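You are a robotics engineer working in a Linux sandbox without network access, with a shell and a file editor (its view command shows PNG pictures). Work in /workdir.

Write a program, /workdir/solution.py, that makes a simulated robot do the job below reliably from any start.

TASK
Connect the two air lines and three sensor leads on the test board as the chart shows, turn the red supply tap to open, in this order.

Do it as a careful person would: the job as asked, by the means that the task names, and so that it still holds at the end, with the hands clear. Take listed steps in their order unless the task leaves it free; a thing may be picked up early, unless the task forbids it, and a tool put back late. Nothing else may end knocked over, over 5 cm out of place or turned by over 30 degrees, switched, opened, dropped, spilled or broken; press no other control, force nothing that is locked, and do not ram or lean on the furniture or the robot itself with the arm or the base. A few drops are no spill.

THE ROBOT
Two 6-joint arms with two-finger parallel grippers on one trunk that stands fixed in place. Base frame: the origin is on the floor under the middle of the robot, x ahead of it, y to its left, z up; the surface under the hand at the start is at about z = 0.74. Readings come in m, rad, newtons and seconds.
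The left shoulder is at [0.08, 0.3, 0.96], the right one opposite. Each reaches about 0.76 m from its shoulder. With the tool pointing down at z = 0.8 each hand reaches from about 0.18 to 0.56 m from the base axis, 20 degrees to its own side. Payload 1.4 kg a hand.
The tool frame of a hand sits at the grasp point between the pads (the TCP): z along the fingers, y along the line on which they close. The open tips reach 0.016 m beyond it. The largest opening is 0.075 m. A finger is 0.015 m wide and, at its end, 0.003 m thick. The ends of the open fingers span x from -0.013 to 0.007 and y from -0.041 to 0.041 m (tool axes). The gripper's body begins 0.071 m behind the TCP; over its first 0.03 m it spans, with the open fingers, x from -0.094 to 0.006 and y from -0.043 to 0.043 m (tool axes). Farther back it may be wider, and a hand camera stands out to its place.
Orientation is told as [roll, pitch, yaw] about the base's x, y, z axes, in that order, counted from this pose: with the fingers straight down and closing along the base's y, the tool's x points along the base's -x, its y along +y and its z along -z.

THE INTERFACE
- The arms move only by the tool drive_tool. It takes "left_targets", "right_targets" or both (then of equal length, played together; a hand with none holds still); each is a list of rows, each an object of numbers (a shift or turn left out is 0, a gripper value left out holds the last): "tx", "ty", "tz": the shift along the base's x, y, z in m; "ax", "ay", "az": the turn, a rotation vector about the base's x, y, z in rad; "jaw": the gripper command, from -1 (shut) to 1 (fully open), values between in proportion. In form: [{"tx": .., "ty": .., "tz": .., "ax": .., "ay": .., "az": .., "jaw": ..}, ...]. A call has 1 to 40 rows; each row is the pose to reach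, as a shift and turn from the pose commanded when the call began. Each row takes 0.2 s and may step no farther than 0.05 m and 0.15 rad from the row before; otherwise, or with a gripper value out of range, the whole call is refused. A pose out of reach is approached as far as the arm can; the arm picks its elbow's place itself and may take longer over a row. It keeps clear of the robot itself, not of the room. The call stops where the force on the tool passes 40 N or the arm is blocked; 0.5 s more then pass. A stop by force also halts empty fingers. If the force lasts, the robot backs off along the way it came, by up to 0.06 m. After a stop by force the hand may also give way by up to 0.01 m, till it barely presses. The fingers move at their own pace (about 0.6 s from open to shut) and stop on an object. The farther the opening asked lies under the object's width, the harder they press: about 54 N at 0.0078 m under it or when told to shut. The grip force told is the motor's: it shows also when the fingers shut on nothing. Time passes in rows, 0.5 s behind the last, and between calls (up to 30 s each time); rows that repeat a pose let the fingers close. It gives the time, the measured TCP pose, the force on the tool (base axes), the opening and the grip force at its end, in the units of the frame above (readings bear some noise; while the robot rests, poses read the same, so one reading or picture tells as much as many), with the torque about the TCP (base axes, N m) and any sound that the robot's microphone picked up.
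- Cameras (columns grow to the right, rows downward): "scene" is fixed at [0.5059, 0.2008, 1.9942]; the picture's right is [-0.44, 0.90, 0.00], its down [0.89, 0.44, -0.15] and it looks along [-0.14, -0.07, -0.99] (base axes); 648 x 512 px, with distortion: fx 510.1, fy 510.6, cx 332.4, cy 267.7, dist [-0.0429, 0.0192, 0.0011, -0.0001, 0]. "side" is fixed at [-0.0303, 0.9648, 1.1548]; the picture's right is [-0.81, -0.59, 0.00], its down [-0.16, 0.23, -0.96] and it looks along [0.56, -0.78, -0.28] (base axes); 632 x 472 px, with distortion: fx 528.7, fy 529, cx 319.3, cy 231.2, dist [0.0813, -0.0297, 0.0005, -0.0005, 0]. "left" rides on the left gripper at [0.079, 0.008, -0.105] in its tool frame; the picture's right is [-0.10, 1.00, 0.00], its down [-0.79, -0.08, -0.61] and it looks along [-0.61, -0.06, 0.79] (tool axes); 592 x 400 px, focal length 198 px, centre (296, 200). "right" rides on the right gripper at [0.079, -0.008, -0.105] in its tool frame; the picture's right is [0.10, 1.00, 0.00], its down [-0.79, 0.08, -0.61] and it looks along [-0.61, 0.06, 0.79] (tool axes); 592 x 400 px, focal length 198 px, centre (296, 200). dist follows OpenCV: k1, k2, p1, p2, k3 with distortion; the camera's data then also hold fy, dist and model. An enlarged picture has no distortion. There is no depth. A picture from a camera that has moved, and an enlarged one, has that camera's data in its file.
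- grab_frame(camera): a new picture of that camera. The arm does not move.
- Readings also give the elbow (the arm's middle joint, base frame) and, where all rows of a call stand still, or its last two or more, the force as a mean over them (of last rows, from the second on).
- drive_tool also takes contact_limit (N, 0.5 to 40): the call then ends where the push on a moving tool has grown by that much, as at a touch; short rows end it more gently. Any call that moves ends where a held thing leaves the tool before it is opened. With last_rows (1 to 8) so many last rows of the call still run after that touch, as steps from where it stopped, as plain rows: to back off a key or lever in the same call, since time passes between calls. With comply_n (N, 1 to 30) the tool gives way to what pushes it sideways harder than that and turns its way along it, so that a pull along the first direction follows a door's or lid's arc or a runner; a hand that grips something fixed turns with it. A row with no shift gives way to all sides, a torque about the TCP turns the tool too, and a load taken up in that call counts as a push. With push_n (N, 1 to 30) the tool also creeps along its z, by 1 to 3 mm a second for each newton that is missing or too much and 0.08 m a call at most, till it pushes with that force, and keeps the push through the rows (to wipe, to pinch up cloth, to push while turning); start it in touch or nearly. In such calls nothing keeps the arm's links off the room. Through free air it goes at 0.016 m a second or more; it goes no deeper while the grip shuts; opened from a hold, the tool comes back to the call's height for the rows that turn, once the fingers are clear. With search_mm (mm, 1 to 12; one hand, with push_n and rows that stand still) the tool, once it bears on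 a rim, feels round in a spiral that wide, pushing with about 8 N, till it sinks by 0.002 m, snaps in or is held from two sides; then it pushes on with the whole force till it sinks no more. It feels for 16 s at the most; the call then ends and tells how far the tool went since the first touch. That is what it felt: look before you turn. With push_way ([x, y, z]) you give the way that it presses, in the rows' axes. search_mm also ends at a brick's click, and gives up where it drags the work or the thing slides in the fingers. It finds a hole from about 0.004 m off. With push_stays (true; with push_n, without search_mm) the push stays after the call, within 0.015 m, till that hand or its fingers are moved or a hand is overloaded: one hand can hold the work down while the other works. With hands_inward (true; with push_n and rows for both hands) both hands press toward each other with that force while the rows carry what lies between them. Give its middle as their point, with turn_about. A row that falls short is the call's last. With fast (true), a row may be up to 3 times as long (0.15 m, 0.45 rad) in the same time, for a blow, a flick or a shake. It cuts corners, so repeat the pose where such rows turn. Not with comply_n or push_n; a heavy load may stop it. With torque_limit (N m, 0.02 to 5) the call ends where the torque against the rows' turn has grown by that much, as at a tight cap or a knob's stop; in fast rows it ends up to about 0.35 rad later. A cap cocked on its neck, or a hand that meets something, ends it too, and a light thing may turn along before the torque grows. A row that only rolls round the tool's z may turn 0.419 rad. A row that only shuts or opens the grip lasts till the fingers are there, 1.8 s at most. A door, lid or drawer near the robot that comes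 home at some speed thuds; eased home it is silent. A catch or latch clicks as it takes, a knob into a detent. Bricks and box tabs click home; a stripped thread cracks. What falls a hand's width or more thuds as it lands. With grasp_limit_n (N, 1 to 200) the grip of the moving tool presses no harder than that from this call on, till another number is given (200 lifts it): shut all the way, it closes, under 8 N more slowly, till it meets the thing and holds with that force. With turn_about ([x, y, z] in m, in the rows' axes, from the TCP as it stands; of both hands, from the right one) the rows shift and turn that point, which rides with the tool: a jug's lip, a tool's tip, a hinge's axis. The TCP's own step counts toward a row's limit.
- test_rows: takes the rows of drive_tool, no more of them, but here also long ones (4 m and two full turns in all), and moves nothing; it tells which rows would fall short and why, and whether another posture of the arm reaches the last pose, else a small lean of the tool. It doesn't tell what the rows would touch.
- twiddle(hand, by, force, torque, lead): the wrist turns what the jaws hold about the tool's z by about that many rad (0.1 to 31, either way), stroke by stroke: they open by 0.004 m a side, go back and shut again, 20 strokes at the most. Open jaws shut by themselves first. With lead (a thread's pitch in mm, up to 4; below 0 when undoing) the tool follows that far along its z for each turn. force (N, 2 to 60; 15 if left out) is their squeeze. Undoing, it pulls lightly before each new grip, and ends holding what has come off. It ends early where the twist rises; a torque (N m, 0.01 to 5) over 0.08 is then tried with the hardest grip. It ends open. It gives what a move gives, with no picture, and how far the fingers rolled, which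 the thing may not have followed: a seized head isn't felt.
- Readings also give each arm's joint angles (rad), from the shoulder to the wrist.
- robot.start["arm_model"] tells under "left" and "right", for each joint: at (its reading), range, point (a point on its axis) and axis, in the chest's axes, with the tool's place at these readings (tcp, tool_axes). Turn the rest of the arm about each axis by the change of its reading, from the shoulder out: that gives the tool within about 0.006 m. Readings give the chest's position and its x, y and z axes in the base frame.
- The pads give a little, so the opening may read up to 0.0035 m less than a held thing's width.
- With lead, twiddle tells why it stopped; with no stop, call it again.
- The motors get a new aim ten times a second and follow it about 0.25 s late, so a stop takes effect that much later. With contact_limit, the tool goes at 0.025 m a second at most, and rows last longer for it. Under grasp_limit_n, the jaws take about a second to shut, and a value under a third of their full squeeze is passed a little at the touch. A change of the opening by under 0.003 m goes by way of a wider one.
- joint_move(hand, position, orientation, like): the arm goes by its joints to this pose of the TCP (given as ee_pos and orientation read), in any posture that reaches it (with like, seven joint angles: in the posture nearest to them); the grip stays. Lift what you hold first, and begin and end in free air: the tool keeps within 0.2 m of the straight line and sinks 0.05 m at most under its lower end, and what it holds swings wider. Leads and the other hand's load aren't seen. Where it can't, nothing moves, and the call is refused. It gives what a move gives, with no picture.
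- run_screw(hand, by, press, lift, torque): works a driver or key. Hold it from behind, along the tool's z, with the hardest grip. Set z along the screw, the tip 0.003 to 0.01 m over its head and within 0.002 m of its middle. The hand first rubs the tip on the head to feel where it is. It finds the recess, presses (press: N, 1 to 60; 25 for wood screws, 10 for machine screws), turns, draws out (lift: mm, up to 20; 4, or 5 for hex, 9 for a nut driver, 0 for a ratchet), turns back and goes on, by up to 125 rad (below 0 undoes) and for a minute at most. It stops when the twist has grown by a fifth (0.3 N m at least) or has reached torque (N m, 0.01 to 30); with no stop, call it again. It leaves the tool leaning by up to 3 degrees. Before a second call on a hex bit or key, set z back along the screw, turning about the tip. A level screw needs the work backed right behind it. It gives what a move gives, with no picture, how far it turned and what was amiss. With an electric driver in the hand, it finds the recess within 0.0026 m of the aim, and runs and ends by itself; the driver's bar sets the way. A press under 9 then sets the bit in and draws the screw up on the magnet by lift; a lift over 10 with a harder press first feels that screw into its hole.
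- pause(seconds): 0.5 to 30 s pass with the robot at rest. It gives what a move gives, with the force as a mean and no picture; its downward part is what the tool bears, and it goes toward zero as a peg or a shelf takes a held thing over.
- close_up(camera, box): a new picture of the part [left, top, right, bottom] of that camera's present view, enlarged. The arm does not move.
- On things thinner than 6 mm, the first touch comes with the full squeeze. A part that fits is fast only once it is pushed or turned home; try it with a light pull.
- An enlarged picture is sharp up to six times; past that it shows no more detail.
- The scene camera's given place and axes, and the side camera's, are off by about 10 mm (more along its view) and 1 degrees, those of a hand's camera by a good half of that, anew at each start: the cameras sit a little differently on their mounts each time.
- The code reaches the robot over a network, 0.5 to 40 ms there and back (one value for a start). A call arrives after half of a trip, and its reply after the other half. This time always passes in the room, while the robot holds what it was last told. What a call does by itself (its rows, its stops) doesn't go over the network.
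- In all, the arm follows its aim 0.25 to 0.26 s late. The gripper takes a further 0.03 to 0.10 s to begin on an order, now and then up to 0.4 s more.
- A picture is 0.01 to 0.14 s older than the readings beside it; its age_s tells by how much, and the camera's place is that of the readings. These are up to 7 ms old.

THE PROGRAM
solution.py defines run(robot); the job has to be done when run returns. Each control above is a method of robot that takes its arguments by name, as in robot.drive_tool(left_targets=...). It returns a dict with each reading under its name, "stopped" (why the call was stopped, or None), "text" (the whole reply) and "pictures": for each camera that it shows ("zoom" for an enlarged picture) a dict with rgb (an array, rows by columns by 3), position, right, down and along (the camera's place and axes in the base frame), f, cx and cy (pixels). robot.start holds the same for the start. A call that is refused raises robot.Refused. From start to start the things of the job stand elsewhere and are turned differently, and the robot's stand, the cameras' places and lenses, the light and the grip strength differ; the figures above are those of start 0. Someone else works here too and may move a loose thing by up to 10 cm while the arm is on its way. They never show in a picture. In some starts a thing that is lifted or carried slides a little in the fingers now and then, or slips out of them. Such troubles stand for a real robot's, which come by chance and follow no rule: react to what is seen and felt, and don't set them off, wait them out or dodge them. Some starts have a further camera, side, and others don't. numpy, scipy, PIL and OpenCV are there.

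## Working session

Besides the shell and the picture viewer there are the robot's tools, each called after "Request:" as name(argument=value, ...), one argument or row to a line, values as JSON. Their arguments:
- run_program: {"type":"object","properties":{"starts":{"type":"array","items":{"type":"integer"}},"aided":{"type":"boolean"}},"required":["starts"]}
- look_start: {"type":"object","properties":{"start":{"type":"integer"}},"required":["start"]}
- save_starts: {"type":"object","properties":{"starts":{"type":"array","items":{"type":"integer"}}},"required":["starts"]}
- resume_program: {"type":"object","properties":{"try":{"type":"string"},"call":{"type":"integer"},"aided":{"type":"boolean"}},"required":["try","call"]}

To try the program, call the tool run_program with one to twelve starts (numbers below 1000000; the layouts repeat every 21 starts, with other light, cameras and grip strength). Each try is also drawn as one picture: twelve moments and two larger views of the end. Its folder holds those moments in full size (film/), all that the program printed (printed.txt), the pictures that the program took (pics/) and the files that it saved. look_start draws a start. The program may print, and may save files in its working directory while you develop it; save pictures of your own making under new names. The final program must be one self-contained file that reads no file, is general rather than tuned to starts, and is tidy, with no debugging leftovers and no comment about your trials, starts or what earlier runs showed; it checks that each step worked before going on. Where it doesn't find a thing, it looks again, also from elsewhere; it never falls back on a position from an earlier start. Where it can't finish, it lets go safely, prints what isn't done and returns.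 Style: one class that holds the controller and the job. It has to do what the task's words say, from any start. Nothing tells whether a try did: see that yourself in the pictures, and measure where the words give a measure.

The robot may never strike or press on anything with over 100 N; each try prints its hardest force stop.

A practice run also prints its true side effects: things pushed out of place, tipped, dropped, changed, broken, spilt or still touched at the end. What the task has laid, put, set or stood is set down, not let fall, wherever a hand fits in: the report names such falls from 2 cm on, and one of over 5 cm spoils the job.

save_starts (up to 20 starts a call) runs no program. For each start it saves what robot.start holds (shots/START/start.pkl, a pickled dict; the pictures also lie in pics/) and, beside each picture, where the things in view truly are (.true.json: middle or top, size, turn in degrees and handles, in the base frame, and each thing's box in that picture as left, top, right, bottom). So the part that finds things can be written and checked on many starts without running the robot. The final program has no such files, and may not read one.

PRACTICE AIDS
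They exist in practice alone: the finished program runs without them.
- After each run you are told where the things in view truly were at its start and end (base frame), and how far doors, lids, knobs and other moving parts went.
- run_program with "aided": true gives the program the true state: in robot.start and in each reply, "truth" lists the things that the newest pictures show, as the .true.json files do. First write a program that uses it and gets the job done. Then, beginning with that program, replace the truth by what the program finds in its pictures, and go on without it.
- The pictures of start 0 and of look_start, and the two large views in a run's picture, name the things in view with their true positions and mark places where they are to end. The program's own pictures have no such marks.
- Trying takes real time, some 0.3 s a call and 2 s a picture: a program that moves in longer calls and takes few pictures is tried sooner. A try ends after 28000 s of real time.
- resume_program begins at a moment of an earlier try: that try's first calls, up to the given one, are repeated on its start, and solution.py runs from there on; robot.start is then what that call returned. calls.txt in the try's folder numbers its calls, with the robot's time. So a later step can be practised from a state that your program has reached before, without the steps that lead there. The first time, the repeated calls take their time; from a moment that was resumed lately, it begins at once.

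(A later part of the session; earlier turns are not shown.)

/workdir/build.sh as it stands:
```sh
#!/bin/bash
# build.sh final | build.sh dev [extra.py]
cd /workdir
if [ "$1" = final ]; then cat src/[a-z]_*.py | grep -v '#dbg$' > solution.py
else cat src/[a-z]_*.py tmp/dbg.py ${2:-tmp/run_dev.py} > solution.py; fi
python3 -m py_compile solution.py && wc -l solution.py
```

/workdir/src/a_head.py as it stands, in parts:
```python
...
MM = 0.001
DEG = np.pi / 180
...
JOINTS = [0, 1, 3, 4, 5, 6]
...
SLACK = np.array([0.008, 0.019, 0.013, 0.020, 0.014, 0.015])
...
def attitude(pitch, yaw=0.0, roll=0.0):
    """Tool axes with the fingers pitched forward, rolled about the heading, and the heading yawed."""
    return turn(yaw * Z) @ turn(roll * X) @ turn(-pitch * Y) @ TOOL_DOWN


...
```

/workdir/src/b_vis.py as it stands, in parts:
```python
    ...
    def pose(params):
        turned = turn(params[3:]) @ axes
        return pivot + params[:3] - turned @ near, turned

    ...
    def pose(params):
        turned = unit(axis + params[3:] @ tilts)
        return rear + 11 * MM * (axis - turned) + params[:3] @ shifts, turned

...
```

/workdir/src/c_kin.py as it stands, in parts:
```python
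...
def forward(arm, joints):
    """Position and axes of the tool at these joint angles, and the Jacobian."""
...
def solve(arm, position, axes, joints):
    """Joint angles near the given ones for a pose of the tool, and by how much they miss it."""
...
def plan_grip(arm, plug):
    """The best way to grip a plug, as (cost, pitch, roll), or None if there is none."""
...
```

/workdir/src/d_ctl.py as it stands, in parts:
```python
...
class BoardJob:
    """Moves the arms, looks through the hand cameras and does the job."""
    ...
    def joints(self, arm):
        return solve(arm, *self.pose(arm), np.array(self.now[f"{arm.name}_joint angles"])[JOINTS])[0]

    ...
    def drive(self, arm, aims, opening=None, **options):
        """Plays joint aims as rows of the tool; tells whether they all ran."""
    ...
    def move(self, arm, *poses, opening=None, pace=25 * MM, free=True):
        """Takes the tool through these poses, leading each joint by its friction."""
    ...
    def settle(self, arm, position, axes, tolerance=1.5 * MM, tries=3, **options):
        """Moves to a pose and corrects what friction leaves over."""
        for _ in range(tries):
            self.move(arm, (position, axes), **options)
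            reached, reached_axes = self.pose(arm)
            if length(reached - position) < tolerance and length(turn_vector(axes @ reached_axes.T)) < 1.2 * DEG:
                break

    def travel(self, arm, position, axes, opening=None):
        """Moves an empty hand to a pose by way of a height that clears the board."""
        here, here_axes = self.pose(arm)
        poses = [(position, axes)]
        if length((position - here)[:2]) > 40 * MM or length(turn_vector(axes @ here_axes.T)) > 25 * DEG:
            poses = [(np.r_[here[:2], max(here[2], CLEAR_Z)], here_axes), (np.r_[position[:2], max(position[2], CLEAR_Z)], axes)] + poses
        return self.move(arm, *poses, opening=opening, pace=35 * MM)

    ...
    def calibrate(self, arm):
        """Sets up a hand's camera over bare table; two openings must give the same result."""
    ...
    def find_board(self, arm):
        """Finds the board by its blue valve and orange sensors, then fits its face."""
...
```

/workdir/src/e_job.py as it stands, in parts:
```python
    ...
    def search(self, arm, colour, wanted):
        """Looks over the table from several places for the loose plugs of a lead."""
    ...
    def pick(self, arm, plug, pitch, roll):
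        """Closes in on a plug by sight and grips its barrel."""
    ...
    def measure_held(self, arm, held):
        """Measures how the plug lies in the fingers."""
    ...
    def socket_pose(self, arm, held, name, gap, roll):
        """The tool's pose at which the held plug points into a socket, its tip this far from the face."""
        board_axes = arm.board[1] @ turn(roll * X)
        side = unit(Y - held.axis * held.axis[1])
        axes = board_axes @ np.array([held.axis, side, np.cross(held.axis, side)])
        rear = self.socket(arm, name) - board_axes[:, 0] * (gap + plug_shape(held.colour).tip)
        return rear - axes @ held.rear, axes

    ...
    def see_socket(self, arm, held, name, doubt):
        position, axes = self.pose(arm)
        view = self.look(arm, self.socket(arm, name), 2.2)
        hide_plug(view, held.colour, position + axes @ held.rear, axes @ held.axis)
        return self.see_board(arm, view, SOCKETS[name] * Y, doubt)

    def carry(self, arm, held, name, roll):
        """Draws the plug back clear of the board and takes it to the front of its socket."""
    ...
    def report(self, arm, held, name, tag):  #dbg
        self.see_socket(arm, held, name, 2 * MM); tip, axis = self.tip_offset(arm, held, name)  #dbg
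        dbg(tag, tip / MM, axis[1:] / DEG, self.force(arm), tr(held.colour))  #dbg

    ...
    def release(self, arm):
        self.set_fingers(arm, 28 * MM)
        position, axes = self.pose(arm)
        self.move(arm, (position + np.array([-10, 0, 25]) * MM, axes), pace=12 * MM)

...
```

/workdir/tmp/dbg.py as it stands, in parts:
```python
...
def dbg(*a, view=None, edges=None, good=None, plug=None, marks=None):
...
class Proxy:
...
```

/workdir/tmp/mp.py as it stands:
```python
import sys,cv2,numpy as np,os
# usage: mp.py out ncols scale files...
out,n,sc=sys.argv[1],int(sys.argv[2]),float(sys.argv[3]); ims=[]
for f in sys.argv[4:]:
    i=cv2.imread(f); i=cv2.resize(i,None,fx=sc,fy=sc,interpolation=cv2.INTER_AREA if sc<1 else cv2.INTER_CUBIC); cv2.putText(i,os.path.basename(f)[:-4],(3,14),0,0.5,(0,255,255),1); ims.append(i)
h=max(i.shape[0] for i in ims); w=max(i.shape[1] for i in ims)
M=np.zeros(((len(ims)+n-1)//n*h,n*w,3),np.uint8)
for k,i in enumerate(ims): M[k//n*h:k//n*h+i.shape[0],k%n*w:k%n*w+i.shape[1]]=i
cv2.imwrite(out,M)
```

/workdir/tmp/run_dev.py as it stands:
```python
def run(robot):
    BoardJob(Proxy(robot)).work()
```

```bash
cd /workdir; cut -d' ' -f3- runs/010_start1/log.txt | sed 's/ d \+\([-0-9.]*\) \+\([-0-9.]*\) \+\([-0-9.]*\) \+\([-0-9.]*\) .*| dq/ \1 \2 \3 \4 | dq/' | cut -c1-170
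```

```text
 0.0 0.0 0.0 0.0 | dq    0.9   -1.0    0.5   -9.0    5.8    8.7 | res    6.8  -28.1   23.6  -17.9   18.3   19.8 | F [3.8 1.7 -0.6] [0.00 0.07 0.06]
 0.0 0.0 0.0 0.0 | dq   -0.1   -0.5    0.6   -0.1   -0.0   -0.1 | res    6.9  -27.6   23.0  -17.8   18.3   19.9 | F [3.8 1.9 -0.3] [-0.01 0.06 0.03]
 5.0 5.0 5.0 5.0 | dq    1.9    0.4   -0.5    1.4    4.9    8.2 | res   10.1  -23.0   28.5  -14.2   18.5   16.7 | F [2.6 0.4 0.2] [0.01 0.05 0.05]
 5.0 5.0 5.0 5.0 | dq    0.9    0.9   13.7   -3.1    4.6    0.6 | res   14.1  -18.9   19.8   -6.1   18.8   21.1 | F [3.5 0.6 0.7] [0.02 0.06 0.03]
 5.0 5.0 5.0 5.0 | dq    7.4   -1.1    6.1    3.4    5.2    6.6 | res   11.8  -12.8   18.7   -4.5   18.6   19.4 | F [4.0 0.7 0.9] [0.01 0.06 0.06]
 5.0 5.0 5.0 5.0 | dq    4.7   -0.1    6.5   -2.1    3.5    5.2 | res   12.1   -7.8   17.2    2.6   20.1   19.3 | F [1.9 0.9 0.6] [0.05 0.01 0.07]
 5.0 5.0 5.0 5.0 | dq    6.5    0.4    6.7    0.4    5.0    7.5 | res   10.6   -3.1   15.5    7.3   20.1   16.8 | F [2.5 0.4 0.2] [0.04 -0.03 0.08]
 5.0 5.0 5.0 5.0 | dq    4.7   -1.1   12.0    0.8    6.4    6.8 | res   10.9    2.9    8.5   11.5   18.6   14.9 | F [1.7 0.2 0.6] [0.06 -0.03 0.04]
 5.0 5.0 5.0 5.0 | dq    8.8    1.6   -0.4    3.1    7.0    9.9 | res    7.2    6.3   13.9   13.4   16.6   10.0 | F [1.7 -1.1 0.9] [0.05 -0.02 0.07]
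 5.0 5.0 5.0 5.0 | dq    5.3   -0.1    6.8    5.7    6.9    6.7 | res    6.9   11.5   12.1   12.7   14.7    8.3 | F [1.40 -1.10 1.20] [0.07 -0.03 0.07]
 5.0 5.0 5.0 5.0 | dq    0.4   -1.1    1.5   11.9    3.0    1.2 | res   11.4   17.6   15.6    5.8   16.6   12.1 | F [-0.10 -1.00 0.60] [0.11 -0.02 0.07]
 5.0 5.0 5.0 5.0 | dq    4.2    1.2    0.2    5.2    1.0    3.5 | res   12.2   21.5   20.4    5.6   20.7   13.6 | F [1.1 -0.8 1.7] [0.05 -0.03 0.04]
 -5.0 -5.0 -5.0 -5.0 | dq    0.9   -0.0    1.7    1.0    2.2    3.3 | res    6.3   16.5   13.7   -0.5   13.5    5.4 | F [0.3 -1.9 1.2] [0.08 0.00 0.04]
 -5.0 -5.0 -5.0 -5.0 | dq   -0.7    0.4   -0.4   -0.1   -0.2   -0.6 | res    2.0   11.1    9.1   -5.4    8.7    1.0 | F [-0.50 -0.50 -0.20] [0.03 0.02 0.00]
 -5.0 -5.0 -5.0 -5.0 | dq   -2.1   -0.7    0.8   -1.2   -1.8   -0.3 | res   -1.0    6.8    3.3   -9.2    5.5   -3.7 | F [0.0 0.5 1.8] [0.01 0.03 -0.02]
 -5.0 -5.0 -5.0 -5.0 | dq   -1.8   -0.3    0.4   -0.3   -0.2   -0.7 | res   -4.2    2.1   -2.0  -13.9    0.7   -7.9 | F [-0.90 0.20 -0.20] [-0.03 0.08 0.00]
 -5.0 -5.0 -5.0 -5.0 | dq   -1.4    0.8   -0.9   -2.3    0.2   -2.7 | res   -7.8   -3.7   -6.1  -16.6   -4.5  -10.2 | F [-0.30 -0.10 0.40] [-0.02 0.04 -0.06]
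 -5.0 -5.0 -5.0 -5.0 | dq   -5.8   -1.3    0.5   -1.8   -2.2   -3.1 | res   -7.1   -7.4  -11.6  -19.8   -7.3  -12.1 | F [-2.5 0.0 -0.5] [-0.04 0.02 -0.02]
 -5.0 -5.0 -5.0 -5.0 | dq    1.6    0.7   -1.7   -3.0    1.7   -3.9 | res  -13.7  -13.1  -14.9  -21.9  -14.0  -13.2 | F [-2.1 -0.1 -1.8] [-0.07 0.07 -0.08]
 -5.0 -5.0 -5.0 -5.0 | dq   -7.6    0.7   -2.4   -4.7   -4.5   -5.7 | res  -11.0  -18.8  -17.5  -22.2  -14.5  -12.5 | F [-1.6 1.1 -2.0] [-0.04 0.05 -0.03]
 -5.0 -5.0 -5.0 -5.0 | dq   -5.7   -1.8   -4.0   -6.3   -6.8   -6.1 | res  -10.3  -22.0  -18.5  -20.8  -12.6  -11.4 | F [-0.6 1.2 -3.8] [-0.03 0.04 -0.08]
 -5.0 -5.0 -5.0 -5.0 | dq   -6.0   -3.6   -3.4   -7.0   -3.9   -6.6 | res   -9.3  -23.4  -20.1  -18.9  -13.7   -9.8 | F [-1.0 -0.3 -2.7] [-0.08 0.02 -0.03]
 -5.0 -5.0 -5.0 -5.0 | dq   -6.5   -2.9   -5.9   -3.3   -5.0   -8.5 | res   -7.8  -25.5  -19.2  -20.6  -13.8   -6.3 | F [-0.2 1.2 -2.3] [-0.04 0.02 -0.05]
 -5.0 -5.0 -5.0 -5.0 | dq   -1.6   -2.1   -8.0   -7.6   -3.1   -0.8 | res  -11.2  -28.4  -16.2  -18.0  -15.7  -10.5 | F [0.3 0.6 -3.3] [-0.08 -0.01 -0.05]
 -5.0 -5.0 -5.0 -5.0 | dq   -9.0   -8.6   -1.7   -8.1   -6.6   -4.1 | res   -7.3  -24.8  -19.5  -14.9  -14.1  -11.4 | F [0.0 1.1 -2.3] [-0.08 0.04 -0.05]
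 -5.0 -5.0 -5.0 -5.0 | dq   -7.0   -3.8   -4.7   -2.2  -11.8  -10.4 | res   -5.2  -26.0  -19.8  -17.7   -7.3   -6.0 | F [-1.0 1.2 -3.0] [-0.06 0.06 -0.10]
 5.0 5.0 5.0 5.0 | dq    2.2   -0.7    0.6   -3.2    2.6    3.0 | res   -2.4  -20.4  -15.3   -9.6   -5.0   -4.0 | F [0.8 0.6 -1.9] [-0.04 0.06 -0.03]
 5.0 5.0 5.0 5.0 | dq   -0.3   -0.2    0.2   -0.1   -0.1   -0.3 | res    2.9  -15.2  -10.6   -4.5    0.2    1.3 | F [2.1 1.2 -1.5] [-0.02 0.08 -0.02]
 5.0 5.0 5.0 5.0 | dq    3.7    0.9   -1.4    1.1   -1.0   -1.0 | res    4.1  -11.1   -4.2   -0.6    6.1    7.3 | F [2.4 0.0 0.1] [0.01 0.06 0.05]
 5.0 5.0 5.0 5.0 | dq    0.6   -0.0   -0.0    0.4    0.7    1.5 | res    8.6   -6.1    0.8    4.1   10.5   10.8 | F [0.80 -0.20 -0.40] [0.00 0.04 0.07]
 5.0 5.0 5.0 5.0 | dq    7.0    0.2    1.0   -0.3    2.0    8.2 | res    6.6   -1.3    4.8    9.3   13.5    7.6 | F [1.7 -0.5 -0.8] [0.01 0.02 0.07]
 5.0 5.0 5.0 5.0 | dq    3.6    1.1   -1.5    1.6    2.4    3.4 | res    8.0    2.6   11.3   12.7   16.1    9.2 | F [1.30 -1.20 0.70] [0.00 -0.02 0.05]
 5.0 5.0 5.0 5.0 | dq    4.7   -1.6    1.3    0.4    4.6    4.2 | res    8.3    9.2   15.0   17.3   16.5   10.0 | F [0.7 -0.7 1.8] [0.09 -0.02 0.07]
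 5.0 5.0 5.0 5.0 | dq    5.4   -0.2    8.5   -0.6    8.0    4.8 | res    7.9   14.3   11.5   22.9   13.5   10.2 | F [1.10 -0.70 1.40] [0.08 -0.05 0.07]
 5.0 5.0 5.0 5.0 | dq    2.9    2.2    5.5    5.3    0.5    5.6 | res   10.0   17.1   11.0   22.6   18.0    9.6 | F [1.1 -0.2 1.6] [0.07 -0.05 0.08]
 5.0 5.0 5.0 5.0 | dq    7.3    9.2    3.4   10.2    5.3    7.3 | res    7.7   13.0   12.6   17.4   17.7    7.3 | F [0.20 -1.10 1.00] [0.07 -0.01 0.09]
 5.0 5.0 5.0 5.0 | dq    0.8   -0.7    3.9    3.1    2.9    0.3 | res   11.9   18.7   13.7   19.3   19.8   12.0 | F [0.3 -1.5 2.3] [0.08 -0.04 0.05]
 5.0 5.0 5.0 5.0 | dq   12.6    8.9    4.8    1.6   10.0    9.5 | res    4.4   14.8   13.9   22.7   14.8    7.5 | F [1.4 -0.8 2.3] [0.05 -0.03 0.06]
 5.0 5.0 5.0 5.0 | dq    2.1    3.3    0.8   14.6    3.6    6.1 | res    7.3   16.5   18.0   13.1   16.2    6.4 | F [0.8 -1.3 2.2] [0.05 0.00 0.03]
 5.0 5.0 5.0 5.0 | dq    8.4    4.1    9.6    3.4    6.5    7.9 | res    3.9   17.4   13.4   14.7   14.6    3.6 | F [1.6 -0.3 2.0] [0.09 -0.04 0.07]
rest 0.0 0.0 0.0 0.0 | dq    1.4   -1.2    3.4   -2.6    3.2    1.3 | res    2.4   18.6   10.1   17.3   11.4    2.2 | F [0.8 -0.8 1.7] [0.07 -0.04 0.04]
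 1.5 1.5 1.5 1.5 | dq   -0.0    2.1   -1.3    7.5    0.2   -0.1 | res    4.0   17.9   12.8   11.3   12.7    3.8 | F [-0.40 -0.60 0.80] [0.05 -0.02 0.02]
 1.5 1.5 1.5 1.5 | dq    0.4   -0.6    0.7   -0.0    0.1    0.4 | res    5.1   20.0   13.6   12.8   14.1    5.0 | F [0.9 -0.3 1.6] [0.06 0.01 0.01]
 1.5 1.5 1.5 1.5 | dq   -0.5    4.8    0.2    1.5   -0.8   -0.1 | res    7.1   16.7   15.0   12.8   16.4    6.5 | F [0.5 -1.3 1.7] [0.06 -0.03 -0.01]
 1.5 1.5 1.5 1.5 | dq    0.1   -0.5    3.5    0.2   -0.3   -1.1 | res    8.5   18.7   13.0   14.0   18.2    9.1 | F [0.60 -0.60 0.90] [0.03 0.01 -0.01]
 1.5 1.5 1.5 1.5 | dq    0.6    5.6    3.0   -1.7    5.9    0.4 | res    9.3   14.6   11.4   17.2   13.8   10.2 | F [-0.1 -1.6 1.9] [0.07 0.00 0.05]
 1.5 1.5 1.5 1.5 | dq    0.1    2.1   -1.9    5.5    1.5    1.3 | res   10.7   14.0   14.9   13.2   13.7   10.4 | F [-0.3 -1.1 1.9] [0.07 -0.02 0.01]
J2 0.0 10.0 0.0 0.0 | dq    3.9   10.1    0.6    3.3    0.2   -0.1 | res    6.8   13.8   14.2    9.9   13.6   10.5 | F [0.2 -1.4 1.8] [0.07 -0.02 0.06]
J2 0.0 20.0 0.0 0.0 | dq    2.3   11.4    3.0   -1.2    1.8    4.8 | res    4.5   22.4   11.2   11.1   11.8    5.7 | F [1.6 -0.5 1.7] [0.04 0.01 0.02]
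J2 -0.0 -60.0 -0.0 -0.0 | dq   -0.5  -16.3    1.3    0.0   -1.7    0.3 | res    4.9  -21.3    9.9   11.0   13.6    5.4 | F [3.3 0.8 -2.2] [0.06 -0.06 0.05]
J2 -0.0 -3.0 -0.0 -0.0 | dq    0.2   -2.5   -0.0    0.8    1.1   -0.1 | res    4.7  -21.8    9.9   10.3   12.5    5.4 | F [3.7 0.6 -1.9] [0.11 -0.04 0.00]
J2 -0.0 -10.0 -0.0 -0.0 | dq    0.5  -11.6   -1.2    4.0    0.7    1.5 | res    4.2  -20.2   11.1    6.3   11.8    3.9 | F [3.3 0.9 -1.4] [0.07 -0.01 0.01]
J2 0.0 60.0 0.0 0.0 | dq   -0.8   16.6    8.4   -1.6   -1.4   -2.8 | res    5.0   23.2    2.7    7.9   13.2    6.7 | F [0.6 -0.9 2.5] [0.02 0.04 0.04]
J2 0.0 3.0 0.0 0.0 | dq   -0.1    1.7    0.9    1.1    0.2    0.6 | res    5.1   24.5    1.8    6.8   13.0    6.1 | F [0.9 -0.4 2.1] [0.01 0.05 0.01]
J3 0.0 0.0 10.0 0.0 | dq    0.6    5.7    1.9    2.4    0.9    0.6 | res    4.5   18.8   10.0    4.4   12.1    5.5 | F [1.5 0.1 1.7] [0.03 0.03 0.03]
J3 0.0 0.0 20.0 0.0 | dq    0.7    0.3   18.4   -1.3    0.2   -0.9 | res    3.8   18.5   11.5    5.7   11.9    6.4 | F [1.5 -1.5 1.7] [0.05 0.06 0.04]
J3 -0.0 -0.0 -60.0 -0.0 | dq    1.7    1.4  -33.9    1.6    1.9    4.5 | res    2.1   17.1  -14.5    4.1   10.0    1.9 | F [-2.3 -1.5 0.8] [0.00 0.06 0.05]
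J3 -0.0 -0.0 -3.0 -0.0 | dq   -2.9    0.3   -3.5   -0.4   -1.5   -3.5 | res    5.0   16.9  -14.0    4.5   11.5    5.4 | F [-3.2 -2.4 0.1] [0.05 -0.04 0.02]
J3 -0.0 -0.0 -10.0 -0.0 | dq    0.6    0.2  -10.8   -0.2   -0.3   -0.7 | res    4.5   16.7  -13.3    4.7   11.8    6.0 | F [-2.7 -2.9 0.0] [0.07 0.00 0.07]
J3 0.0 0.0 60.0 0.0 | dq    1.0   -1.6   43.7    0.3    2.4    1.5 | res    3.5   18.3    3.0    4.4    9.4    4.5 | F [0.80 -0.30 0.10] [0.08 -0.05 0.03]
J3 0.0 0.0 3.0 0.0 | dq   -0.1    1.2    1.8   -1.2   -1.0    0.2 | res    3.5   17.1    4.2    5.6   10.4    4.3 | F [0.50 -0.70 0.60] [0.03 0.01 0.05]
J4 0.0 0.0 0.0 10.0 | dq    0.3    1.7   -2.4    3.6    0.8    0.8 | res    3.3   15.5    6.5   12.0    9.6    3.5 | F [0.60 -0.70 0.10] [0.07 -0.03 0.05]
J4 0.0 0.0 0.0 20.0 | dq   -0.8   -0.3    1.1   12.1   -1.0   -2.4 | res    4.1   15.7    5.4   19.9   10.6    5.9 | F [0.10 -0.80 -0.20] [0.09 -0.05 0.01]
J4 -0.0 -0.0 -0.0 -60.0 | dq    0.6    0.1   -0.1   -8.7   -1.1    0.9 | res    3.5   15.6    5.4  -31.4   11.7    5.0 | F [-1.8 -1.4 1.8] [-0.05 0.06 0.02]
J4 -0.0 -0.0 -0.0 -3.0 | dq    0.1    1.3    0.5  -11.9    0.6    0.3 | res    3.4   14.3    4.9  -22.5   11.1    4.7 | F [-0.40 -1.20 1.40] [-0.05 0.09 0.01]
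J4 -0.0 -0.0 -0.0 -10.0 | dq   -0.1    0.8    0.1  -18.2    0.4   -0.4 | res    3.5   13.6    4.7  -14.3   10.7    5.2 | F [0.90 0.50 0.90] [0.00 0.07 0.03]
J4 0.0 0.0 0.0 60.0 | dq   -0.6   -0.0    0.5   16.6   -0.6   -0.3 | res    4.2   13.6    4.2   29.1   11.3    5.5 | F [0.60 -0.20 1.50] [0.09 -0.03 0.03]
J4 0.0 0.0 0.0 3.0 | dq   -0.9    0.8   -1.0   11.0    0.9   -0.8 | res    5.1   12.8    5.2   21.0   10.4    6.3 | F [-0.60 -0.70 0.50] [0.08 -0.06 0.02]
big -100.0 -100.0 -100.0 -100.0 | dq  -90.2  -78.4  -72.5  -62.9  -68.3  -75.9 | res   -4.7   -8.8  -22.3  -16.1  -21.3  -17.8 | F [0.00 1.20 -1.00] [-0.06 0.08 -0.07]
big -3.0 -3.0 -3.0 -3.0 | dq   -2.6   -0.9   -0.6   -5.1  -14.1   -9.8 | res   -5.1  -10.8  -24.7  -14.0  -10.2  -10.9 | F [0.1 -0.1 -1.7] [-0.10 0.06 -0.06]
big 100.0 100.0 100.0 100.0 | dq   86.0   70.0   68.7   70.0   66.3   66.8 | res    8.9   19.2    6.6   16.0   23.6   22.3 | F [0.90 -0.20 1.20] [0.10 -0.04 0.04]
big 3.0 3.0 3.0 3.0 | dq    1.1    0.8    6.9    1.9   10.6   10.0 | res   10.8   21.4    2.8   17.1   16.0   15.3 | F [1.1 -0.5 1.7] [0.04 0.03 0.09]
eased   -5.0  -15.2  -20.1  -22.2   -5.0   -6.3
 -3.0 -3.0 -3.0 -3.0 | dq   -2.1   -1.0   -7.3   -2.3   -0.9   -0.6 | res   -5.9  -17.3  -15.8  -23.0   -7.2   -8.6 | F [-0.90 0.60 -1.50] [-0.06 0.05 -0.03]
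eased    6.9   15.3   13.3   12.9   12.6    5.5
 3.0 3.0 3.0 3.0 | dq   -0.2   -0.3    3.3    2.1   -1.0   -0.3 | res   10.1   18.7   12.9   13.7   16.6    8.8 | F [0.4 -1.9 1.8] [0.07 -0.01 0.06]
```

```bash
cd /workdir && cat > tmp/x_search.py <<'E'
def run(robot):
    j = BoardJob(Proxy(robot))
    for hand, colour, name in (('left','blue','OPEN'),('right','yellow','X1')):
        arm = j.arms[hand]
        j.calibrate(arm); j.find_board(arm)
        plugs = j.search(arm, colour, 2)
        plug = min(plugs, key=lambda p: arm.side*p.rear[1]); _, pitch, roll = plan_grip(arm, plug)
        try: held = j.pick(arm, plug, pitch, roll)
        except Setback as e: dbg('FAIL', e); continue
        j.carry(arm, held, name, 0); j.see_socket(arm, held, name, 20*MM)
        first = True
        for off in ((3,0),(0,3),(-3,0),(0,-3),(3,3),(-3,-3)):
            position, axes = j.socket_pose(arm, held, name, 4*MM, 0)
            j.settle(arm, position + np.r_[0,off]*MM, axes, 1*MM, 2)
            if first: j.measure_held(arm, held); first = False
            j.report(arm, held, name, f'before {off}')
            j.sounds=''
            j.now = j.robot.drive_tool(**{f'{hand}_targets': [{}]*3}, push_n=8, search_mm=5, push_way=arm.board[1][:,0].tolist())
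            j.report(arm, held, name, 'searched')
            if j.now.get('heard'): break
            j.now = j.robot.drive_tool(**{f'{hand}_targets': [{'tx':-0.02},{'tx':-0.04}]}, contact_limit=0.5)
            j.report(arm, held, name, 'resync')
            arm.aim = j.joints(arm); arm.friction = np.stack([np.zeros(6), SLACK], 1)
            position, axes = j.pose(arm)
            j.move(arm, (position - 20*MM*X, axes), free=False)
            j.report(arm, held, name, 'back')
            j.measure_held(arm, held)
        j.release(arm)
        j.travel(arm, np.array([0.33, arm.side * 0.45, 0.92]), attitude(0))
E
./build.sh dev tmp/x_search.py
```

```text
1081 solution.py
```

Request:
run_program(
  starts=[4],
  aided=true,
)

```text
start 4: the program ran to its end; ended at 320 s after 172 calls; force stops 0; side effects: none; picture: runs/011_start4/film.png
truly, at the start (base frame, m): blue air line middle [0.276, 0.385, 0.744]; blue air plug middle [0.399, 0.404, 0.747], turned -93.0 degrees; blue air plug middle [0.396, 0.355, 0.747], turned -93.0 degrees; red air line middle [0.407, 0.531, 0.744]; red air plug middle [0.522, 0.577, 0.747], turned -80.0 degrees; red air plug middle [0.531, 0.527, 0.747], turned -80.0 degrees; yellow sensor lead middle [0.304, -0.284, 0.743]; yellow sensor plug middle [0.408, -0.221, 0.747], turned -70.0 degrees; yellow sensor plug middle [0.425, -0.268, 0.747], turned -70.0 degrees; green sensor lead middle [0.403, -0.313, 0.744]; green sensor plug middle [0.525, -0.307, 0.747], turned -99.0 degrees; green sensor plug middle [0.516, -0.357, 0.747], turned -100.0 degrees; grey sensor lead middle [0.544, -0.376, 0.743]; grey sensor plug middle [0.65, -0.339, 0.747], turned -130.0 degrees; grey sensor plug middle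 [0.618, -0.377, 0.747], turned -130.0 degrees; red supply tap middle [0.494, 0.215, 0.834], turned to 0.0 degrees (shut 0.0, open 90.0)
truly, at the end (base frame, m): blue air line middle [0.289, 0.326, 0.744]; blue air plug middle [0.409, 0.37, 0.748], turned -82.0 degrees; blue air plug middle [0.41, 0.291, 0.748], turned -93.0 degrees; red air line middle [0.407, 0.531, 0.744]; red air plug middle [0.522, 0.577, 0.747], turned -80.0 degrees; red air plug middle [0.531, 0.527, 0.747], turned -80.0 degrees; yellow sensor lead middle [0.352, -0.019, 0.752]; yellow sensor plug middle [0.427, 0.124, 0.781], turned -86.0 degrees; yellow sensor plug middle [0.439, -0.193, 0.748], turned -143.0 degrees; green sensor lead middle [0.404, -0.2, 0.744]; green sensor plug middle [0.464, -0.298, 0.747], turned -156.0 degrees; green sensor plug middle [0.453, -0.311, 0.747], turned -147.0 degrees; grey sensor lead middle [0.544, -0.376, 0.743]; grey sensor plug middle [0.65, -0.339, 0.747], turned -130.0 degrees; grey sensor plug middle [0.618, -0.377, 0.748], turned -130.0 degrees; red supply tap middle [0.494, 0.215, 0.834], turned to 0.0 degrees (shut 0.0, open 90.0)
truly, parts that move: red supply tap turns from 0 (shut) to 90 (open) degrees: 0 at the start, 0 to 0 on the way, 0 at the end
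```

```bash
cd /workdir; grep -v "> board\|sight\|found" runs/011_start4/log.txt | cut -c1-330 | sed 's/((.*))$//'
```

```text
c4 t4 calibrate left ([-7.1 -0.5 -1.6] [-7.1 -0.9 -1.9])
c18 t17 grip miss [-1.38 -1.09 0.44] [-1.0 -0.8 8.6]
c19 t19 width 0.0136
c24 t25<9> held [7.9 -0.2 8.9] [-0.90 0.00 0.44] was [8.4 -0.0 9.1] [-0.89 0.00 0.46] 0.568 0.824
c25 t25 before (3, 0) [-7.1 2.2 -2.4] [-0.17 0.37] [-1.0 0.2 -3.7] 
c26 t44 TEXT (the left tool went since the first touch: [0.0031, 0.0019, 0.0022])
c27 t44 searched [0.7 3.1 -9.6] [-1.1 -15.4] [-10.1 -0.3 -0.8] 
c28 t46 TEXT (stopped in row 1 (left hand): the force on the tool changed by as much as was asked; the commanded pose now lies on the row's line, as far along as the tool got)
c28 t46 STOPPED stopped in row 1 (left hand): the force on the tool changed by as much as was asked; the commanded pose now lies on the row's line, as far along as the tool got
c29 t46 resync [0.5 3.3 -9.1] [-1.0 -15.6] [0.30 0.70 -0.30] 
c31 t47 back [-15.3 2.9 -11.8] [-1.4 -15.2] [4.7 -0.1 -1.6] 
c32 t47<14> held [7.9 -0.2 8.8] [-0.89 0.00 0.45] was [7.9 -0.2 8.9] [-0.90 0.00 0.44] 0.568 0.824
c35 t50 before (0, 3) [-6.2 1.4 0.7] [0.54 0.31] [3.3 0.5 -2.2] 
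c36 t60 TEXT (the left tool went since the first touch: [0.0046, 0.0, 0.0022] stopped in row 3 (left hand): it sank and bears again, or is held from two sides; the commanded pose is now the measured one)
c36 t60 STOPPED stopped in row 3 (left hand): it sank and bears again, or is held from two sides; the commanded pose is now the measured one
c37 t60 searched [9.8 0.1 -1.4] [0.4 -7.9] [-9.7 0.1 4.8] 
c38 t61 TEXT (stopped in row 1 (left hand): the force on the tool changed by as much as was asked; the commanded pose now lies on the row's line, as far along as the tool got)
c38 t61 STOPPED stopped in row 1 (left hand): the force on the tool changed by as much as was asked; the commanded pose now lies on the row's line, as far along as the tool got
c39 t61 resync [9.8 -0.0 -1.3] [0.3 -7.7] [-0.40 0.40 0.50] 
c41 t63 back [9.5 0.3 -0.5] [0.2 -3.5] [8.6 -1.1 -5.2] 
c42 t63<19> held [7.8 -0.4 8.8] [-0.90 0.00 0.44] was [7.9 -0.2 8.8] [-0.89 0.00 0.45] 0.567 0.824
c43 t64   lag [6.0 -32.0 11.0 11.0 8.0 11.0] exp [8.0 -19.0 13.0 -20.0 14.0 15.0] miss [4.3 -0.1 -2.4]
c44 t66   lag [-5.0 -14.0 -14.0 -8.0 -9.0 -17.0] exp [-8.0 -19.0 -13.0 20.0 -14.0 -15.0] miss [-6.2 0.2 -0.4]
c45 t66 before (-3, 0) [-11.2 -2.3 -1.6] [0.35 -1.24] [1.1 0.4 -3.8] 
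c46 t86 TEXT (the left tool went since the first touch: [0.0026, 0.0007, 0.0003])
c47 t86 searched [0.6 -3.0 -10.2] [-1.2 -15.6] [-9.3 -0.4 -1.0] 
c48 t87 TEXT (stopped in row 1 (left hand): the force on the tool changed by as much as was asked; the commanded pose now lies on the row's line, as far along as the tool got)
c48 t87 STOPPED stopped in row 1 (left hand): the force on the tool changed by as much as was asked; the commanded pose now lies on the row's line, as far along as the tool got
c49 t87 resync [0.3 -3.0 -10.0] [-1.2 -15.6] [0.30 -0.50 -0.70] 
c51 t88 back [-16.6 -2.2 -13.8] [-1.8 -15.5] [5.5 -0.7 -1.9] 
c52 t88<24> held [7.9 -0.1 9.0] [-0.90 0.00 0.44] was [7.8 -0.4 8.8] [-0.90 0.00 0.44] 0.568 0.824
c55 t92 before (0, -3) [-7.0 1.0 -3.4] [0.65 0.36] [3.7 0.2 -1.9] 
c56 t111 TEXT (the left tool went since the first touch: [0.0053, -0.0008, 0.0021])
c57 t111 searched [10.1 0.4 -3.9] [0.8 -10.6] [-10.9 1.7 4.9] 
c58 t112 TEXT (stopped in row 1 (left hand): the force on the tool changed by as much as was asked; the commanded pose now lies on the row's line, as far along as the tool got)
c58 t112 STOPPED stopped in row 1 (left hand): the force on the tool changed by as much as was asked; the commanded pose now lies on the row's line, as far along as the tool got
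c59 t112 resync [9.8 0.3 -4.7] [0.8 -10.5] [-1.1 -0.2 2.7] 
c61 t114 back [10.1 0.2 -4.6] [0.8 -7.0] [6.8 0.1 -4.1] 
c62 t114<29> held [7.3 -0.1 8.8] [-0.91 0.00 0.41] was [7.9 -0.1 9.0] [-0.90 0.00 0.44] 0.417 0.706
c65 t116 before (3, 3) [-4.5 4.8 2.3] [0.05 -0.25] [3.8 -0.5 -3.0] 
c66 t137 TEXT (the left tool went since the first touch: [0.0019, -0.0014, -0.0007])
c67 t137 searched [1.0 2.6 -12.5] [0.3 -14.3] [-9.3 0.5 -0.1] 
c68 t138 TEXT (stopped in row 1 (left hand): the force on the tool changed by as much as was asked; the commanded pose now lies on the row's line, as far along as the tool got)
c68 t138 STOPPED stopped in row 1 (left hand): the force on the tool changed by as much as was asked; the commanded pose now lies on the row's line, as far along as the tool got
c69 t138 resync [0.7 2.4 -12.4] [0.4 -14.3] [-0.70 -0.20 0.00] 
c71 t139 back [-16.0 2.7 -16.5] [-0.2 -14.3] [4.0 1.1 -2.2] 
c72 t139<34> held [8.6 -0.1 10.1] [-0.94 0.00 0.35] was [7.3 -0.1 8.8] [-0.91 0.00 0.41] 0.682 0.833
c75 t142 before (-3, -3) [-5.4 -3.7 -3.7] [0.60 0.39] [3.2 0.2 -2.8] 
c76 t163 TEXT (the left tool went since the first touch: [0.0024, -0.0001, 0.0003])
c77 t163 searched [0.6 -3.8 -14.3] [0.2 -14.1] [-9.3 0.3 -0.5] 
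c78 t164 TEXT (stopped in row 1 (left hand): the force on the tool changed by as much as was asked; the commanded pose now lies on the row's line, as far along as the tool got)
c78 t164 STOPPED stopped in row 1 (left hand): the force on the tool changed by as much as was asked; the commanded pose now lies on the row's line, as far along as the tool got
c79 t164 resync [-2.1 -3.7 -15.5] [0.1 -14.6] [-0.80 0.10 -0.50] 
c81 t165 back [-12.7 -6.2 -23.2] [-1.1 -14.6] [4.9 0.6 -2.3] 
c82 t165<39> held [8.0 0.2 9.8] [-0.94 0.00 0.35] was [8.6 -0.1 10.1] [-0.94 0.00 0.35] 0.682 0.824
c89 t175 calibrate right ([-0.65 -0.89 -0.60] [-0.78 -0.81 -0.45])
c101 t188 grip miss [-3.3 -1.5 1.3] [-0.5 -0.2 4.8]
c103 t189 grip miss [-2.6 -1.4 1.2] [-7.0 -2.7 6.7]
c105 t190 grip miss [-3.3 -1.7 1.2] [-6.1 -1.9 6.8]
c106 t192 width 0.0134
c111 t202<49> held [5.4 0.1 9.4] [-0.85 0.00 0.53] was [6.8 -0.0 10.4] [-0.86 0.00 0.51] 0.265 0.824
c112 t202 before (3, 0) [-4.1 3.7 1.2] [0.33 -1.22] [-4.4 -8.4 0.0] 
c113 t222 TEXT (the right tool went since the first touch: [0.0011, -0.0072, -0.0115])
c114 t222 searched [6.1 5.7 -15.4] [3.2 -7.8] [-7.7 -1.0 0.9] 
c115 t223 TEXT (stopped in row 1 (right hand): the force on the tool changed by as much as was asked; the commanded pose now lies on the row's line, as far along as the tool got)
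c115 t223 STOPPED stopped in row 1 (right hand): the force on the tool changed by as much as was asked; the commanded pose now lies on the row's line, as far along as the tool got
c116 t223 resync [-0.2 7.8 -18.9] [3.9 -8.2] [-0.60 -1.00 -0.50] 
c118 t224 back [-19.3 -4.9 -38.7] [2.8 -8.4] [1.8 1.3 -1.8] 
c119 t224<54> held [5.0 0.1 9.1] [-0.85 0.01 0.53] was [5.4 0.1 9.4] [-0.85 0.00 0.53] 0.265 0.812
c122 t227 before (0, 3) [-3.8 -1.3 1.9] [-0.52 -1.14] [3.0 2.2 -1.9] 
c123 t233 TEXT (the right tool went since the first touch: [0.0006, 0.0041, -0.0163])
c124 t233 searched [2.1 11.9 8.4] [2.1 -6.3] [-7.8 -5.0 0.8] 
c125 t234 TEXT (stopped in row 1 (right hand): the force on the tool changed by as much as was asked; the commanded pose now lies on the row's line, as far along as the tool got)
c125 t234 STOPPED stopped in row 1 (right hand): the force on the tool changed by as much as was asked; the commanded pose now lies on the row's line, as far along as the tool got
c126 t234 resync [-4.2 6.3 -6.9] [1.9 -8.0] [0.4 1.0 -2.8] 
c128 t236 back [-21.7 8.7 -3.3] [2.3 -7.0] [-1.6 -3.5 -1.3] 
c129 t236<59> held [5.5 -0.4 9.5] [-0.85 0.01 0.53] was [5.0 0.1 9.1] [-0.85 0.01 0.53] 0.227 0.75
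c132 t239 before (-3, 0) [-2.9 -3.2 2.0] [0.17 0.71] [6.1 6.7 -1.4] 
c133 t252 TEXT (the right tool went since the first touch: [0.0017, -0.0081, -0.007])
c134 t252 searched [4.6 -5.7 7.5] [4.0 -9.3] [-10.3 -3.9 0.9] 
c135 t253 TEXT (stopped in row 1 (right hand): the force on the tool changed by as much as was asked; the commanded pose now lies on the row's line, as far along as the tool got)
c135 t253 STOPPED stopped in row 1 (right hand): the force on the tool changed by as much as was asked; the commanded pose now lies on the row's line, as far along as the tool got
c136 t253 resync [-3.7 -7.8 -2.7] [4.4 -11.1] [1.6 2.5 -0.9] 
c138 t255 back [-20.5 -8.8 -6.9] [4.2 -10.7] [-0.6 -1.2 -1.8] 
c139 t255<64> held [6.5 -0.8 10.2] [-0.85 0.02 0.53] was [5.5 -0.4 9.5] [-0.85 0.01 0.53] 0.379 0.765
c142 t258 before (0, -3) [-1.2 -2.5 -5.0] [-0.26 0.44] [6.0 7.6 -2.3] 
c143 t271 TEXT (the right tool went since the first touch: [0.0065, -0.0065, -0.0128] stopped in row 3 (right hand): it sank and bears again, or is held from two sides; the commanded pose is now the measured one)
c143 t271 STOPPED stopped in row 3 (right hand): it sank and bears again, or is held from two sides; the commanded pose is now the measured one
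c144 t271 searched [4.4 -0.1 -3.3] [4.0 -9.0] [-9.5 -3.1 1.1] 
c145 t272 TEXT (stopped in row 1 (right hand): the force on the tool changed by as much as was asked; the commanded pose now lies on the row's line, as far along as the tool got)
c145 t272 STOPPED stopped in row 1 (right hand): the force on the tool changed by as much as was asked; the commanded pose now lies on the row's line, as far along as the tool got
c146 t272 resync [4.0 0.0 -3.0] [4.0 -8.9] [-0.20 -0.20 0.20] 
c148 t273 back [7.6 11.8 12.6] [3.3 -3.2] [1.0 -1.8 -0.7] 
c149 t273<69> held [6.8 -0.4 10.0] [-0.81 0.01 0.59] was [6.5 -0.8 10.2] [-0.85 0.02 0.53] 0.159 0.188
c150 t275   lag [6.0 -33.0 -12.0 -0.0 9.0 13.0] exp [8.0 -19.0 13.0 -20.0 14.0 15.0] miss [-3.2 -4.0 -13.4]
c152 t276 before (3, 3) [-4.4 -0.3 2.8] [-0.51 -0.10] [-0.1 0.1 -3.5] 
c153 t291 TEXT (the right tool went since the first touch: [0.0016, -0.0044, -0.0174])
c154 t291 searched [-1.7 3.7 -0.5] [4.7 -12.6] [-11.0 -4.1 0.4] 
c155 t292 TEXT (stopped in row 1 (right hand): the force on the tool changed by as much as was asked; the commanded pose now lies on the row's line, as far along as the tool got)
c155 t292 STOPPED stopped in row 1 (right hand): the force on the tool changed by as much as was asked; the commanded pose now lies on the row's line, as far along as the tool got
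c156 t292 resync [-12.0 -7.3 -29.5] [4.1 -15.5] [3.6 3.3 -2.6] 
c158 t293 back [-22.5 3.7 -2.9] [4.9 -12.3] [-3.5 -4.8 -0.9] 
c159 t293<74> held [4.7 -0.5 9.1] [-0.86 0.02 0.52] was [6.8 -0.4 10.0] [-0.81 0.01 0.59] 0.227 0.812
c161 t297   lag [-9.0 32.0 16.0 0.0 10.0 17.0] exp [-8.0 23.0 23.0 -21.0 15.0 17.0] miss [3.0 3.3 3.7]
c162 t297 before (-3, -3) [0.5 -2.2 4.6] [-0.4 1.9] [-2.1 -1.3 -0.4] 
c163 t310 TEXT (the right tool went since the first touch: [0.007, 0.0007, -0.0033] stopped in row 3 (right hand): it sank and bears again, or is held from two sides; the commanded pose is now the measured one)
c163 t310 STOPPED stopped in row 3 (right hand): it sank and bears again, or is held from two sides; the commanded pose is now the measured one
c164 t310 searched [6.3 0.5 -1.2] [2.9 -7.2] [-11.4 -4.9 1.3] 
c165 t311 TEXT (stopped in row 1 (right hand): the force on the tool changed by as much as was asked; the commanded pose now lies on the row's line, as far along as the tool got)
c165 t311 STOPPED stopped in row 1 (right hand): the force on the tool changed by as much as was asked; the commanded pose now lies on the row's line, as far along as the tool got
c166 t311 resync [6.3 0.6 -1.2] [2.9 -6.9] [-4.9 -4.8 -0.9] 
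c168 t312 back [6.0 0.6 -0.8] [1.5 -3.5] [2.2 0.3 -1.9] 
c169 t312<79> held [5.3 -0.2 9.6] [-0.86 0.02 0.50] was [4.7 -0.5 9.1] [-0.86 0.02 0.52] 0.23 0.812
c171 t315   lag [6.0 -42.0 4.0 13.0 9.0 11.0] exp [8.0 -19.0 13.0 20.0 14.0 15.0] miss [-4.6 -5.8 -14.4]
```

```bash
cd /workdir; grep "> board" runs/011_start4/log.txt | sed -n '33,48p' | cut -c1-120; python3 tmp/mp.py tmp/m.png 3 0.8 runs/011_start4/d04[789]*.jpg runs/011_start4/d05[01256]*.jpg runs/011_start4/d009*.jpg
```

```text
c122 t227<55> board 213 0.951 [-1.5 -1.0 -0.6] [-1.0 4.0 -0.2]
c124 t233<56> board 73 0.326 [-0.9 -1.6 1.1] [-0.87 1.37 -0.48]
c126 t234<57> board 16 0.0792 [1.8 0.4 -0.5] [-1.5 3.9 -1.2]
c128 t236<58> board 31 0.18 [-1.5 -0.5 0.3] [-0.7 4.2 -1.9]
c132 t239<60> board 202 0.894 [0.21 -0.32 -0.22] [-1.1 4.2 -0.3]
c134 t252<61> board 81 0.363 [-0.3 -1.2 3.9] [0.0 1.8 1.5]
c136 t253<62> board 204 0.927 [2.9 -0.5 1.3] [-1.0 3.7 -0.7]
c138 t255<63> board 12 0.0642 [1.9 -1.5 -1.5] [-1.2 4.1 0.5]
c142 t258<65> board 197 0.887 [-2.8 0.7 -0.9] [-1.1 4.2 -0.3]
c144 t271<66> board 203 0.927 [2.8 -0.5 0.6] [-1.2 3.9 -0.7]
c146 t272<67> board 201 0.905 [-0.74 0.36 -0.28] [-1.2 3.9 -0.6]
c148 t273<68> board 10 0.0437 [0.7 -3.5 -0.3] [-1.9 3.8 -0.1]
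c152 t276<70> board 210 0.921 [0.6 -1.7 -1.0] [-1.1 4.4 -0.5]
c154 t291<71> board 203 0.91 [1.5 -2.9 1.9] [-0.7 3.2 -1.0]
c156 t292<72> board 17 0.121 [-0.09 -1.06 -0.51] [-0.3 3.7 -0.6]
c158 t293<73> board 30 0.16 [1.8 1.2 0.3] [0.1 3.0 -1.5]
```

View /workdir/tmp/m.png

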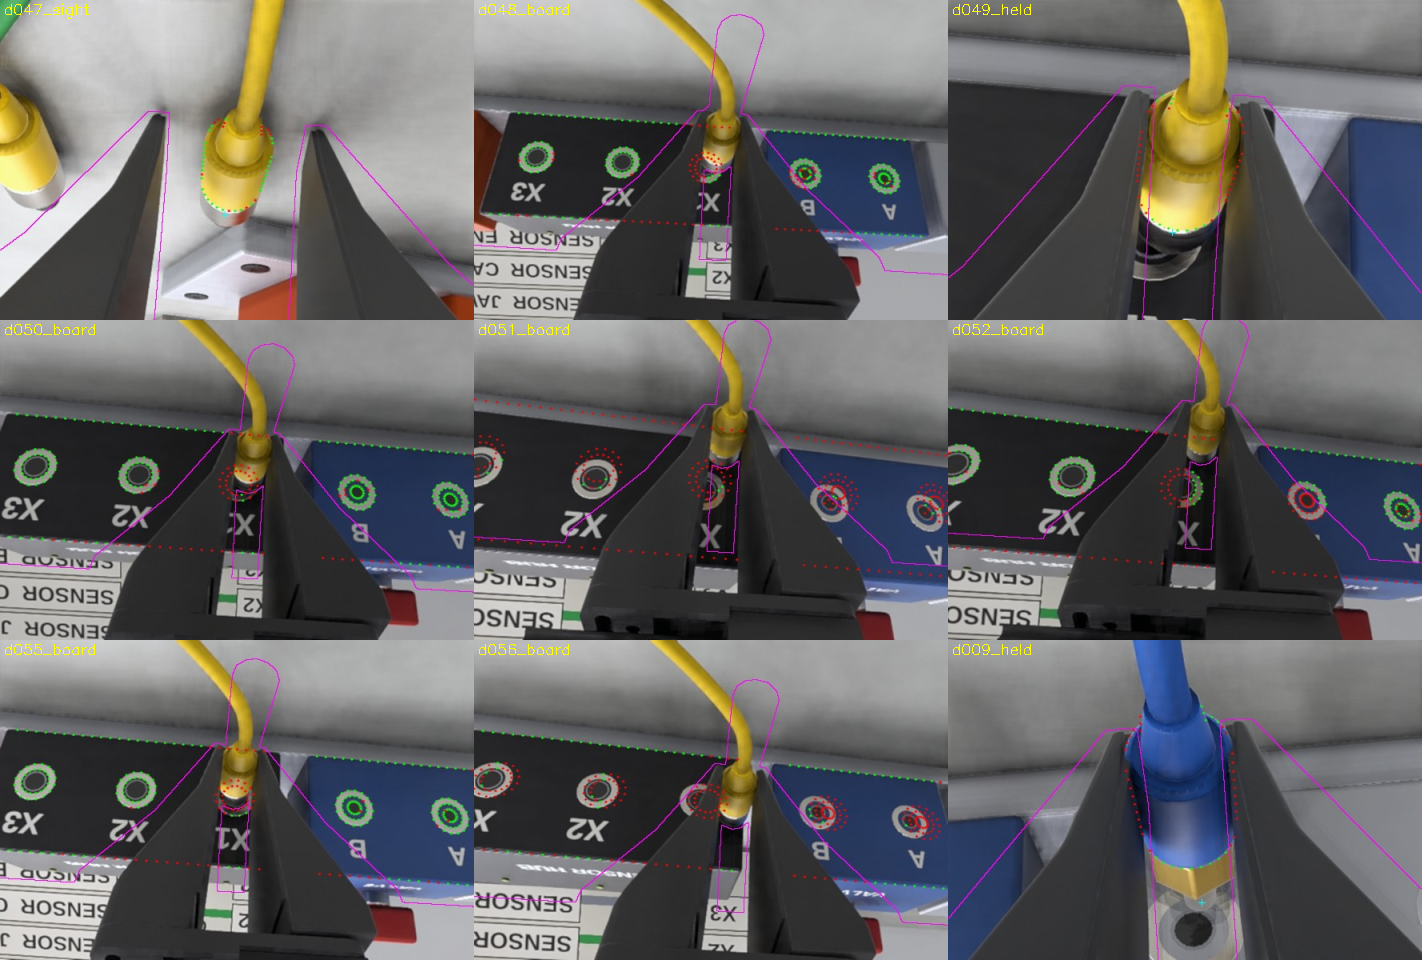

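```bash
cd /workdir && cat > tmp/x_id.py <<'E'
def run(robot):
    j = BoardJob(Proxy(robot)); arm = j.arms['right']
    f=lambda v:' '.join(f'{x*1000:6.1f}' for x in v)
    def go(aims, tag=''):
        j.drive(arm,aims); q=j.joints(arm); qq=np.array(j.now['right_joint angles'])[JOINTS]
        dbg(tag,'res',f(arm.aim-q),'| raw',f(arm.aim-qq),'| p',f(j.pose(arm)[0]-forward(arm,arm.aim)[0]))
    q=solve(arm,np.array([0.38,-0.25,0.85]),attitude(28*DEG),arm.aim)[0]
    j.drive(arm,[q,q])
    d=np.array([1,1,-1,-1,1,1])*0.04
    for n in (1,1,1,1,1,1,3,3,3,3,3,3):
        go([q-d]*n,f'- {n}'); go([q+d]*n,f'+ {n}')
    for _ in range(4): go([q+d],'same')
    for _ in range(2):
        j.now=j.robot.pause(seconds=1.0); dbg('pause',f(arm.aim-j.joints(arm)))
    for _ in range(2): go([q+d]*10,'same10')
E
./build.sh dev tmp/x_id.py
```

```text
1067 solution.py
```

Request:
run_program(
  starts=[1],
  aided=true,
)

```text
start 1: the program ran to its end; ended at 39 s after 33 calls; force stops 0; side effects: none; picture: runs/012_start1/film.png
truly, at the start (base frame, m): blue air line middle [0.431, 0.422, 0.745]; blue air plug middle [0.549, 0.446, 0.747], turned -92.0 degrees; blue air plug middle [0.556, 0.395, 0.747], turned -92.0 degrees; red air line middle [0.38, 0.481, 0.746]; red air plug middle [0.49, 0.544, 0.747], turned -69.0 degrees; red air plug middle [0.493, 0.509, 0.747], turned -63.0 degrees; yellow sensor lead middle [0.342, -0.362, 0.743]; yellow sensor plug middle [0.446, -0.299, 0.747], turned -71.0 degrees; yellow sensor plug middle [0.462, -0.346, 0.747], turned -71.0 degrees; green sensor lead middle [0.501, -0.439, 0.743]; green sensor plug middle [0.594, -0.361, 0.747], turned -62.0 degrees; green sensor plug middle [0.618, -0.405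, 0.747], turned -62.0 degrees; grey sensor lead middle [0.294, -0.512, 0.743]; grey sensor plug middle [0.414, -0.491, 0.747], turned -92.0 degrees; grey sensor plug middle [0.412, -0.541, 0.747], turned -92.0 degrees; red supply tap middle [0.494, 0.165, 0.834], turned to 0.0 degrees (shut 0.0, open 90.0)
truly, at the end (base frame, m): blue air line middle [0.431, 0.422, 0.745]; blue air plug middle [0.549, 0.446, 0.747], turned -92.0 degrees; blue air plug middle [0.556, 0.395, 0.747], turned -92.0 degrees; red air line middle [0.38, 0.481, 0.746]; red air plug middle [0.49, 0.544, 0.747], turned -69.0 degrees; red air plug middle [0.493, 0.509, 0.747], turned -63.0 degrees; yellow sensor lead middle [0.342, -0.362, 0.743]; yellow sensor plug middle [0.446, -0.299, 0.747], turned -71.0 degrees; yellow sensor plug middle [0.462, -0.346, 0.747], turned -71.0 degrees; green sensor lead middle [0.501, -0.439, 0.743]; green sensor plug middle [0.594, -0.361, 0.747], turned -62.0 degrees; green sensor plug middle [0.618, -0.405, 0.747], turned -62.0 degrees; grey sensor lead middle [0.294, -0.512, 0.743]; grey sensor plug middle [0.414, -0.491, 0.747], turned -92.0 degrees; grey sensor plug middle [0.412, -0.541, 0.747], turned -92.0 degrees; red supply tap middle [0.494, 0.165, 0.834], turned to 0.0 degrees (shut 0.0, open 90.0)
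truly, parts that move: red supply tap turns from 0 (shut) to 90 (open) degrees: 0 at the start, 0 to 0 on the way, 0 at the end
```

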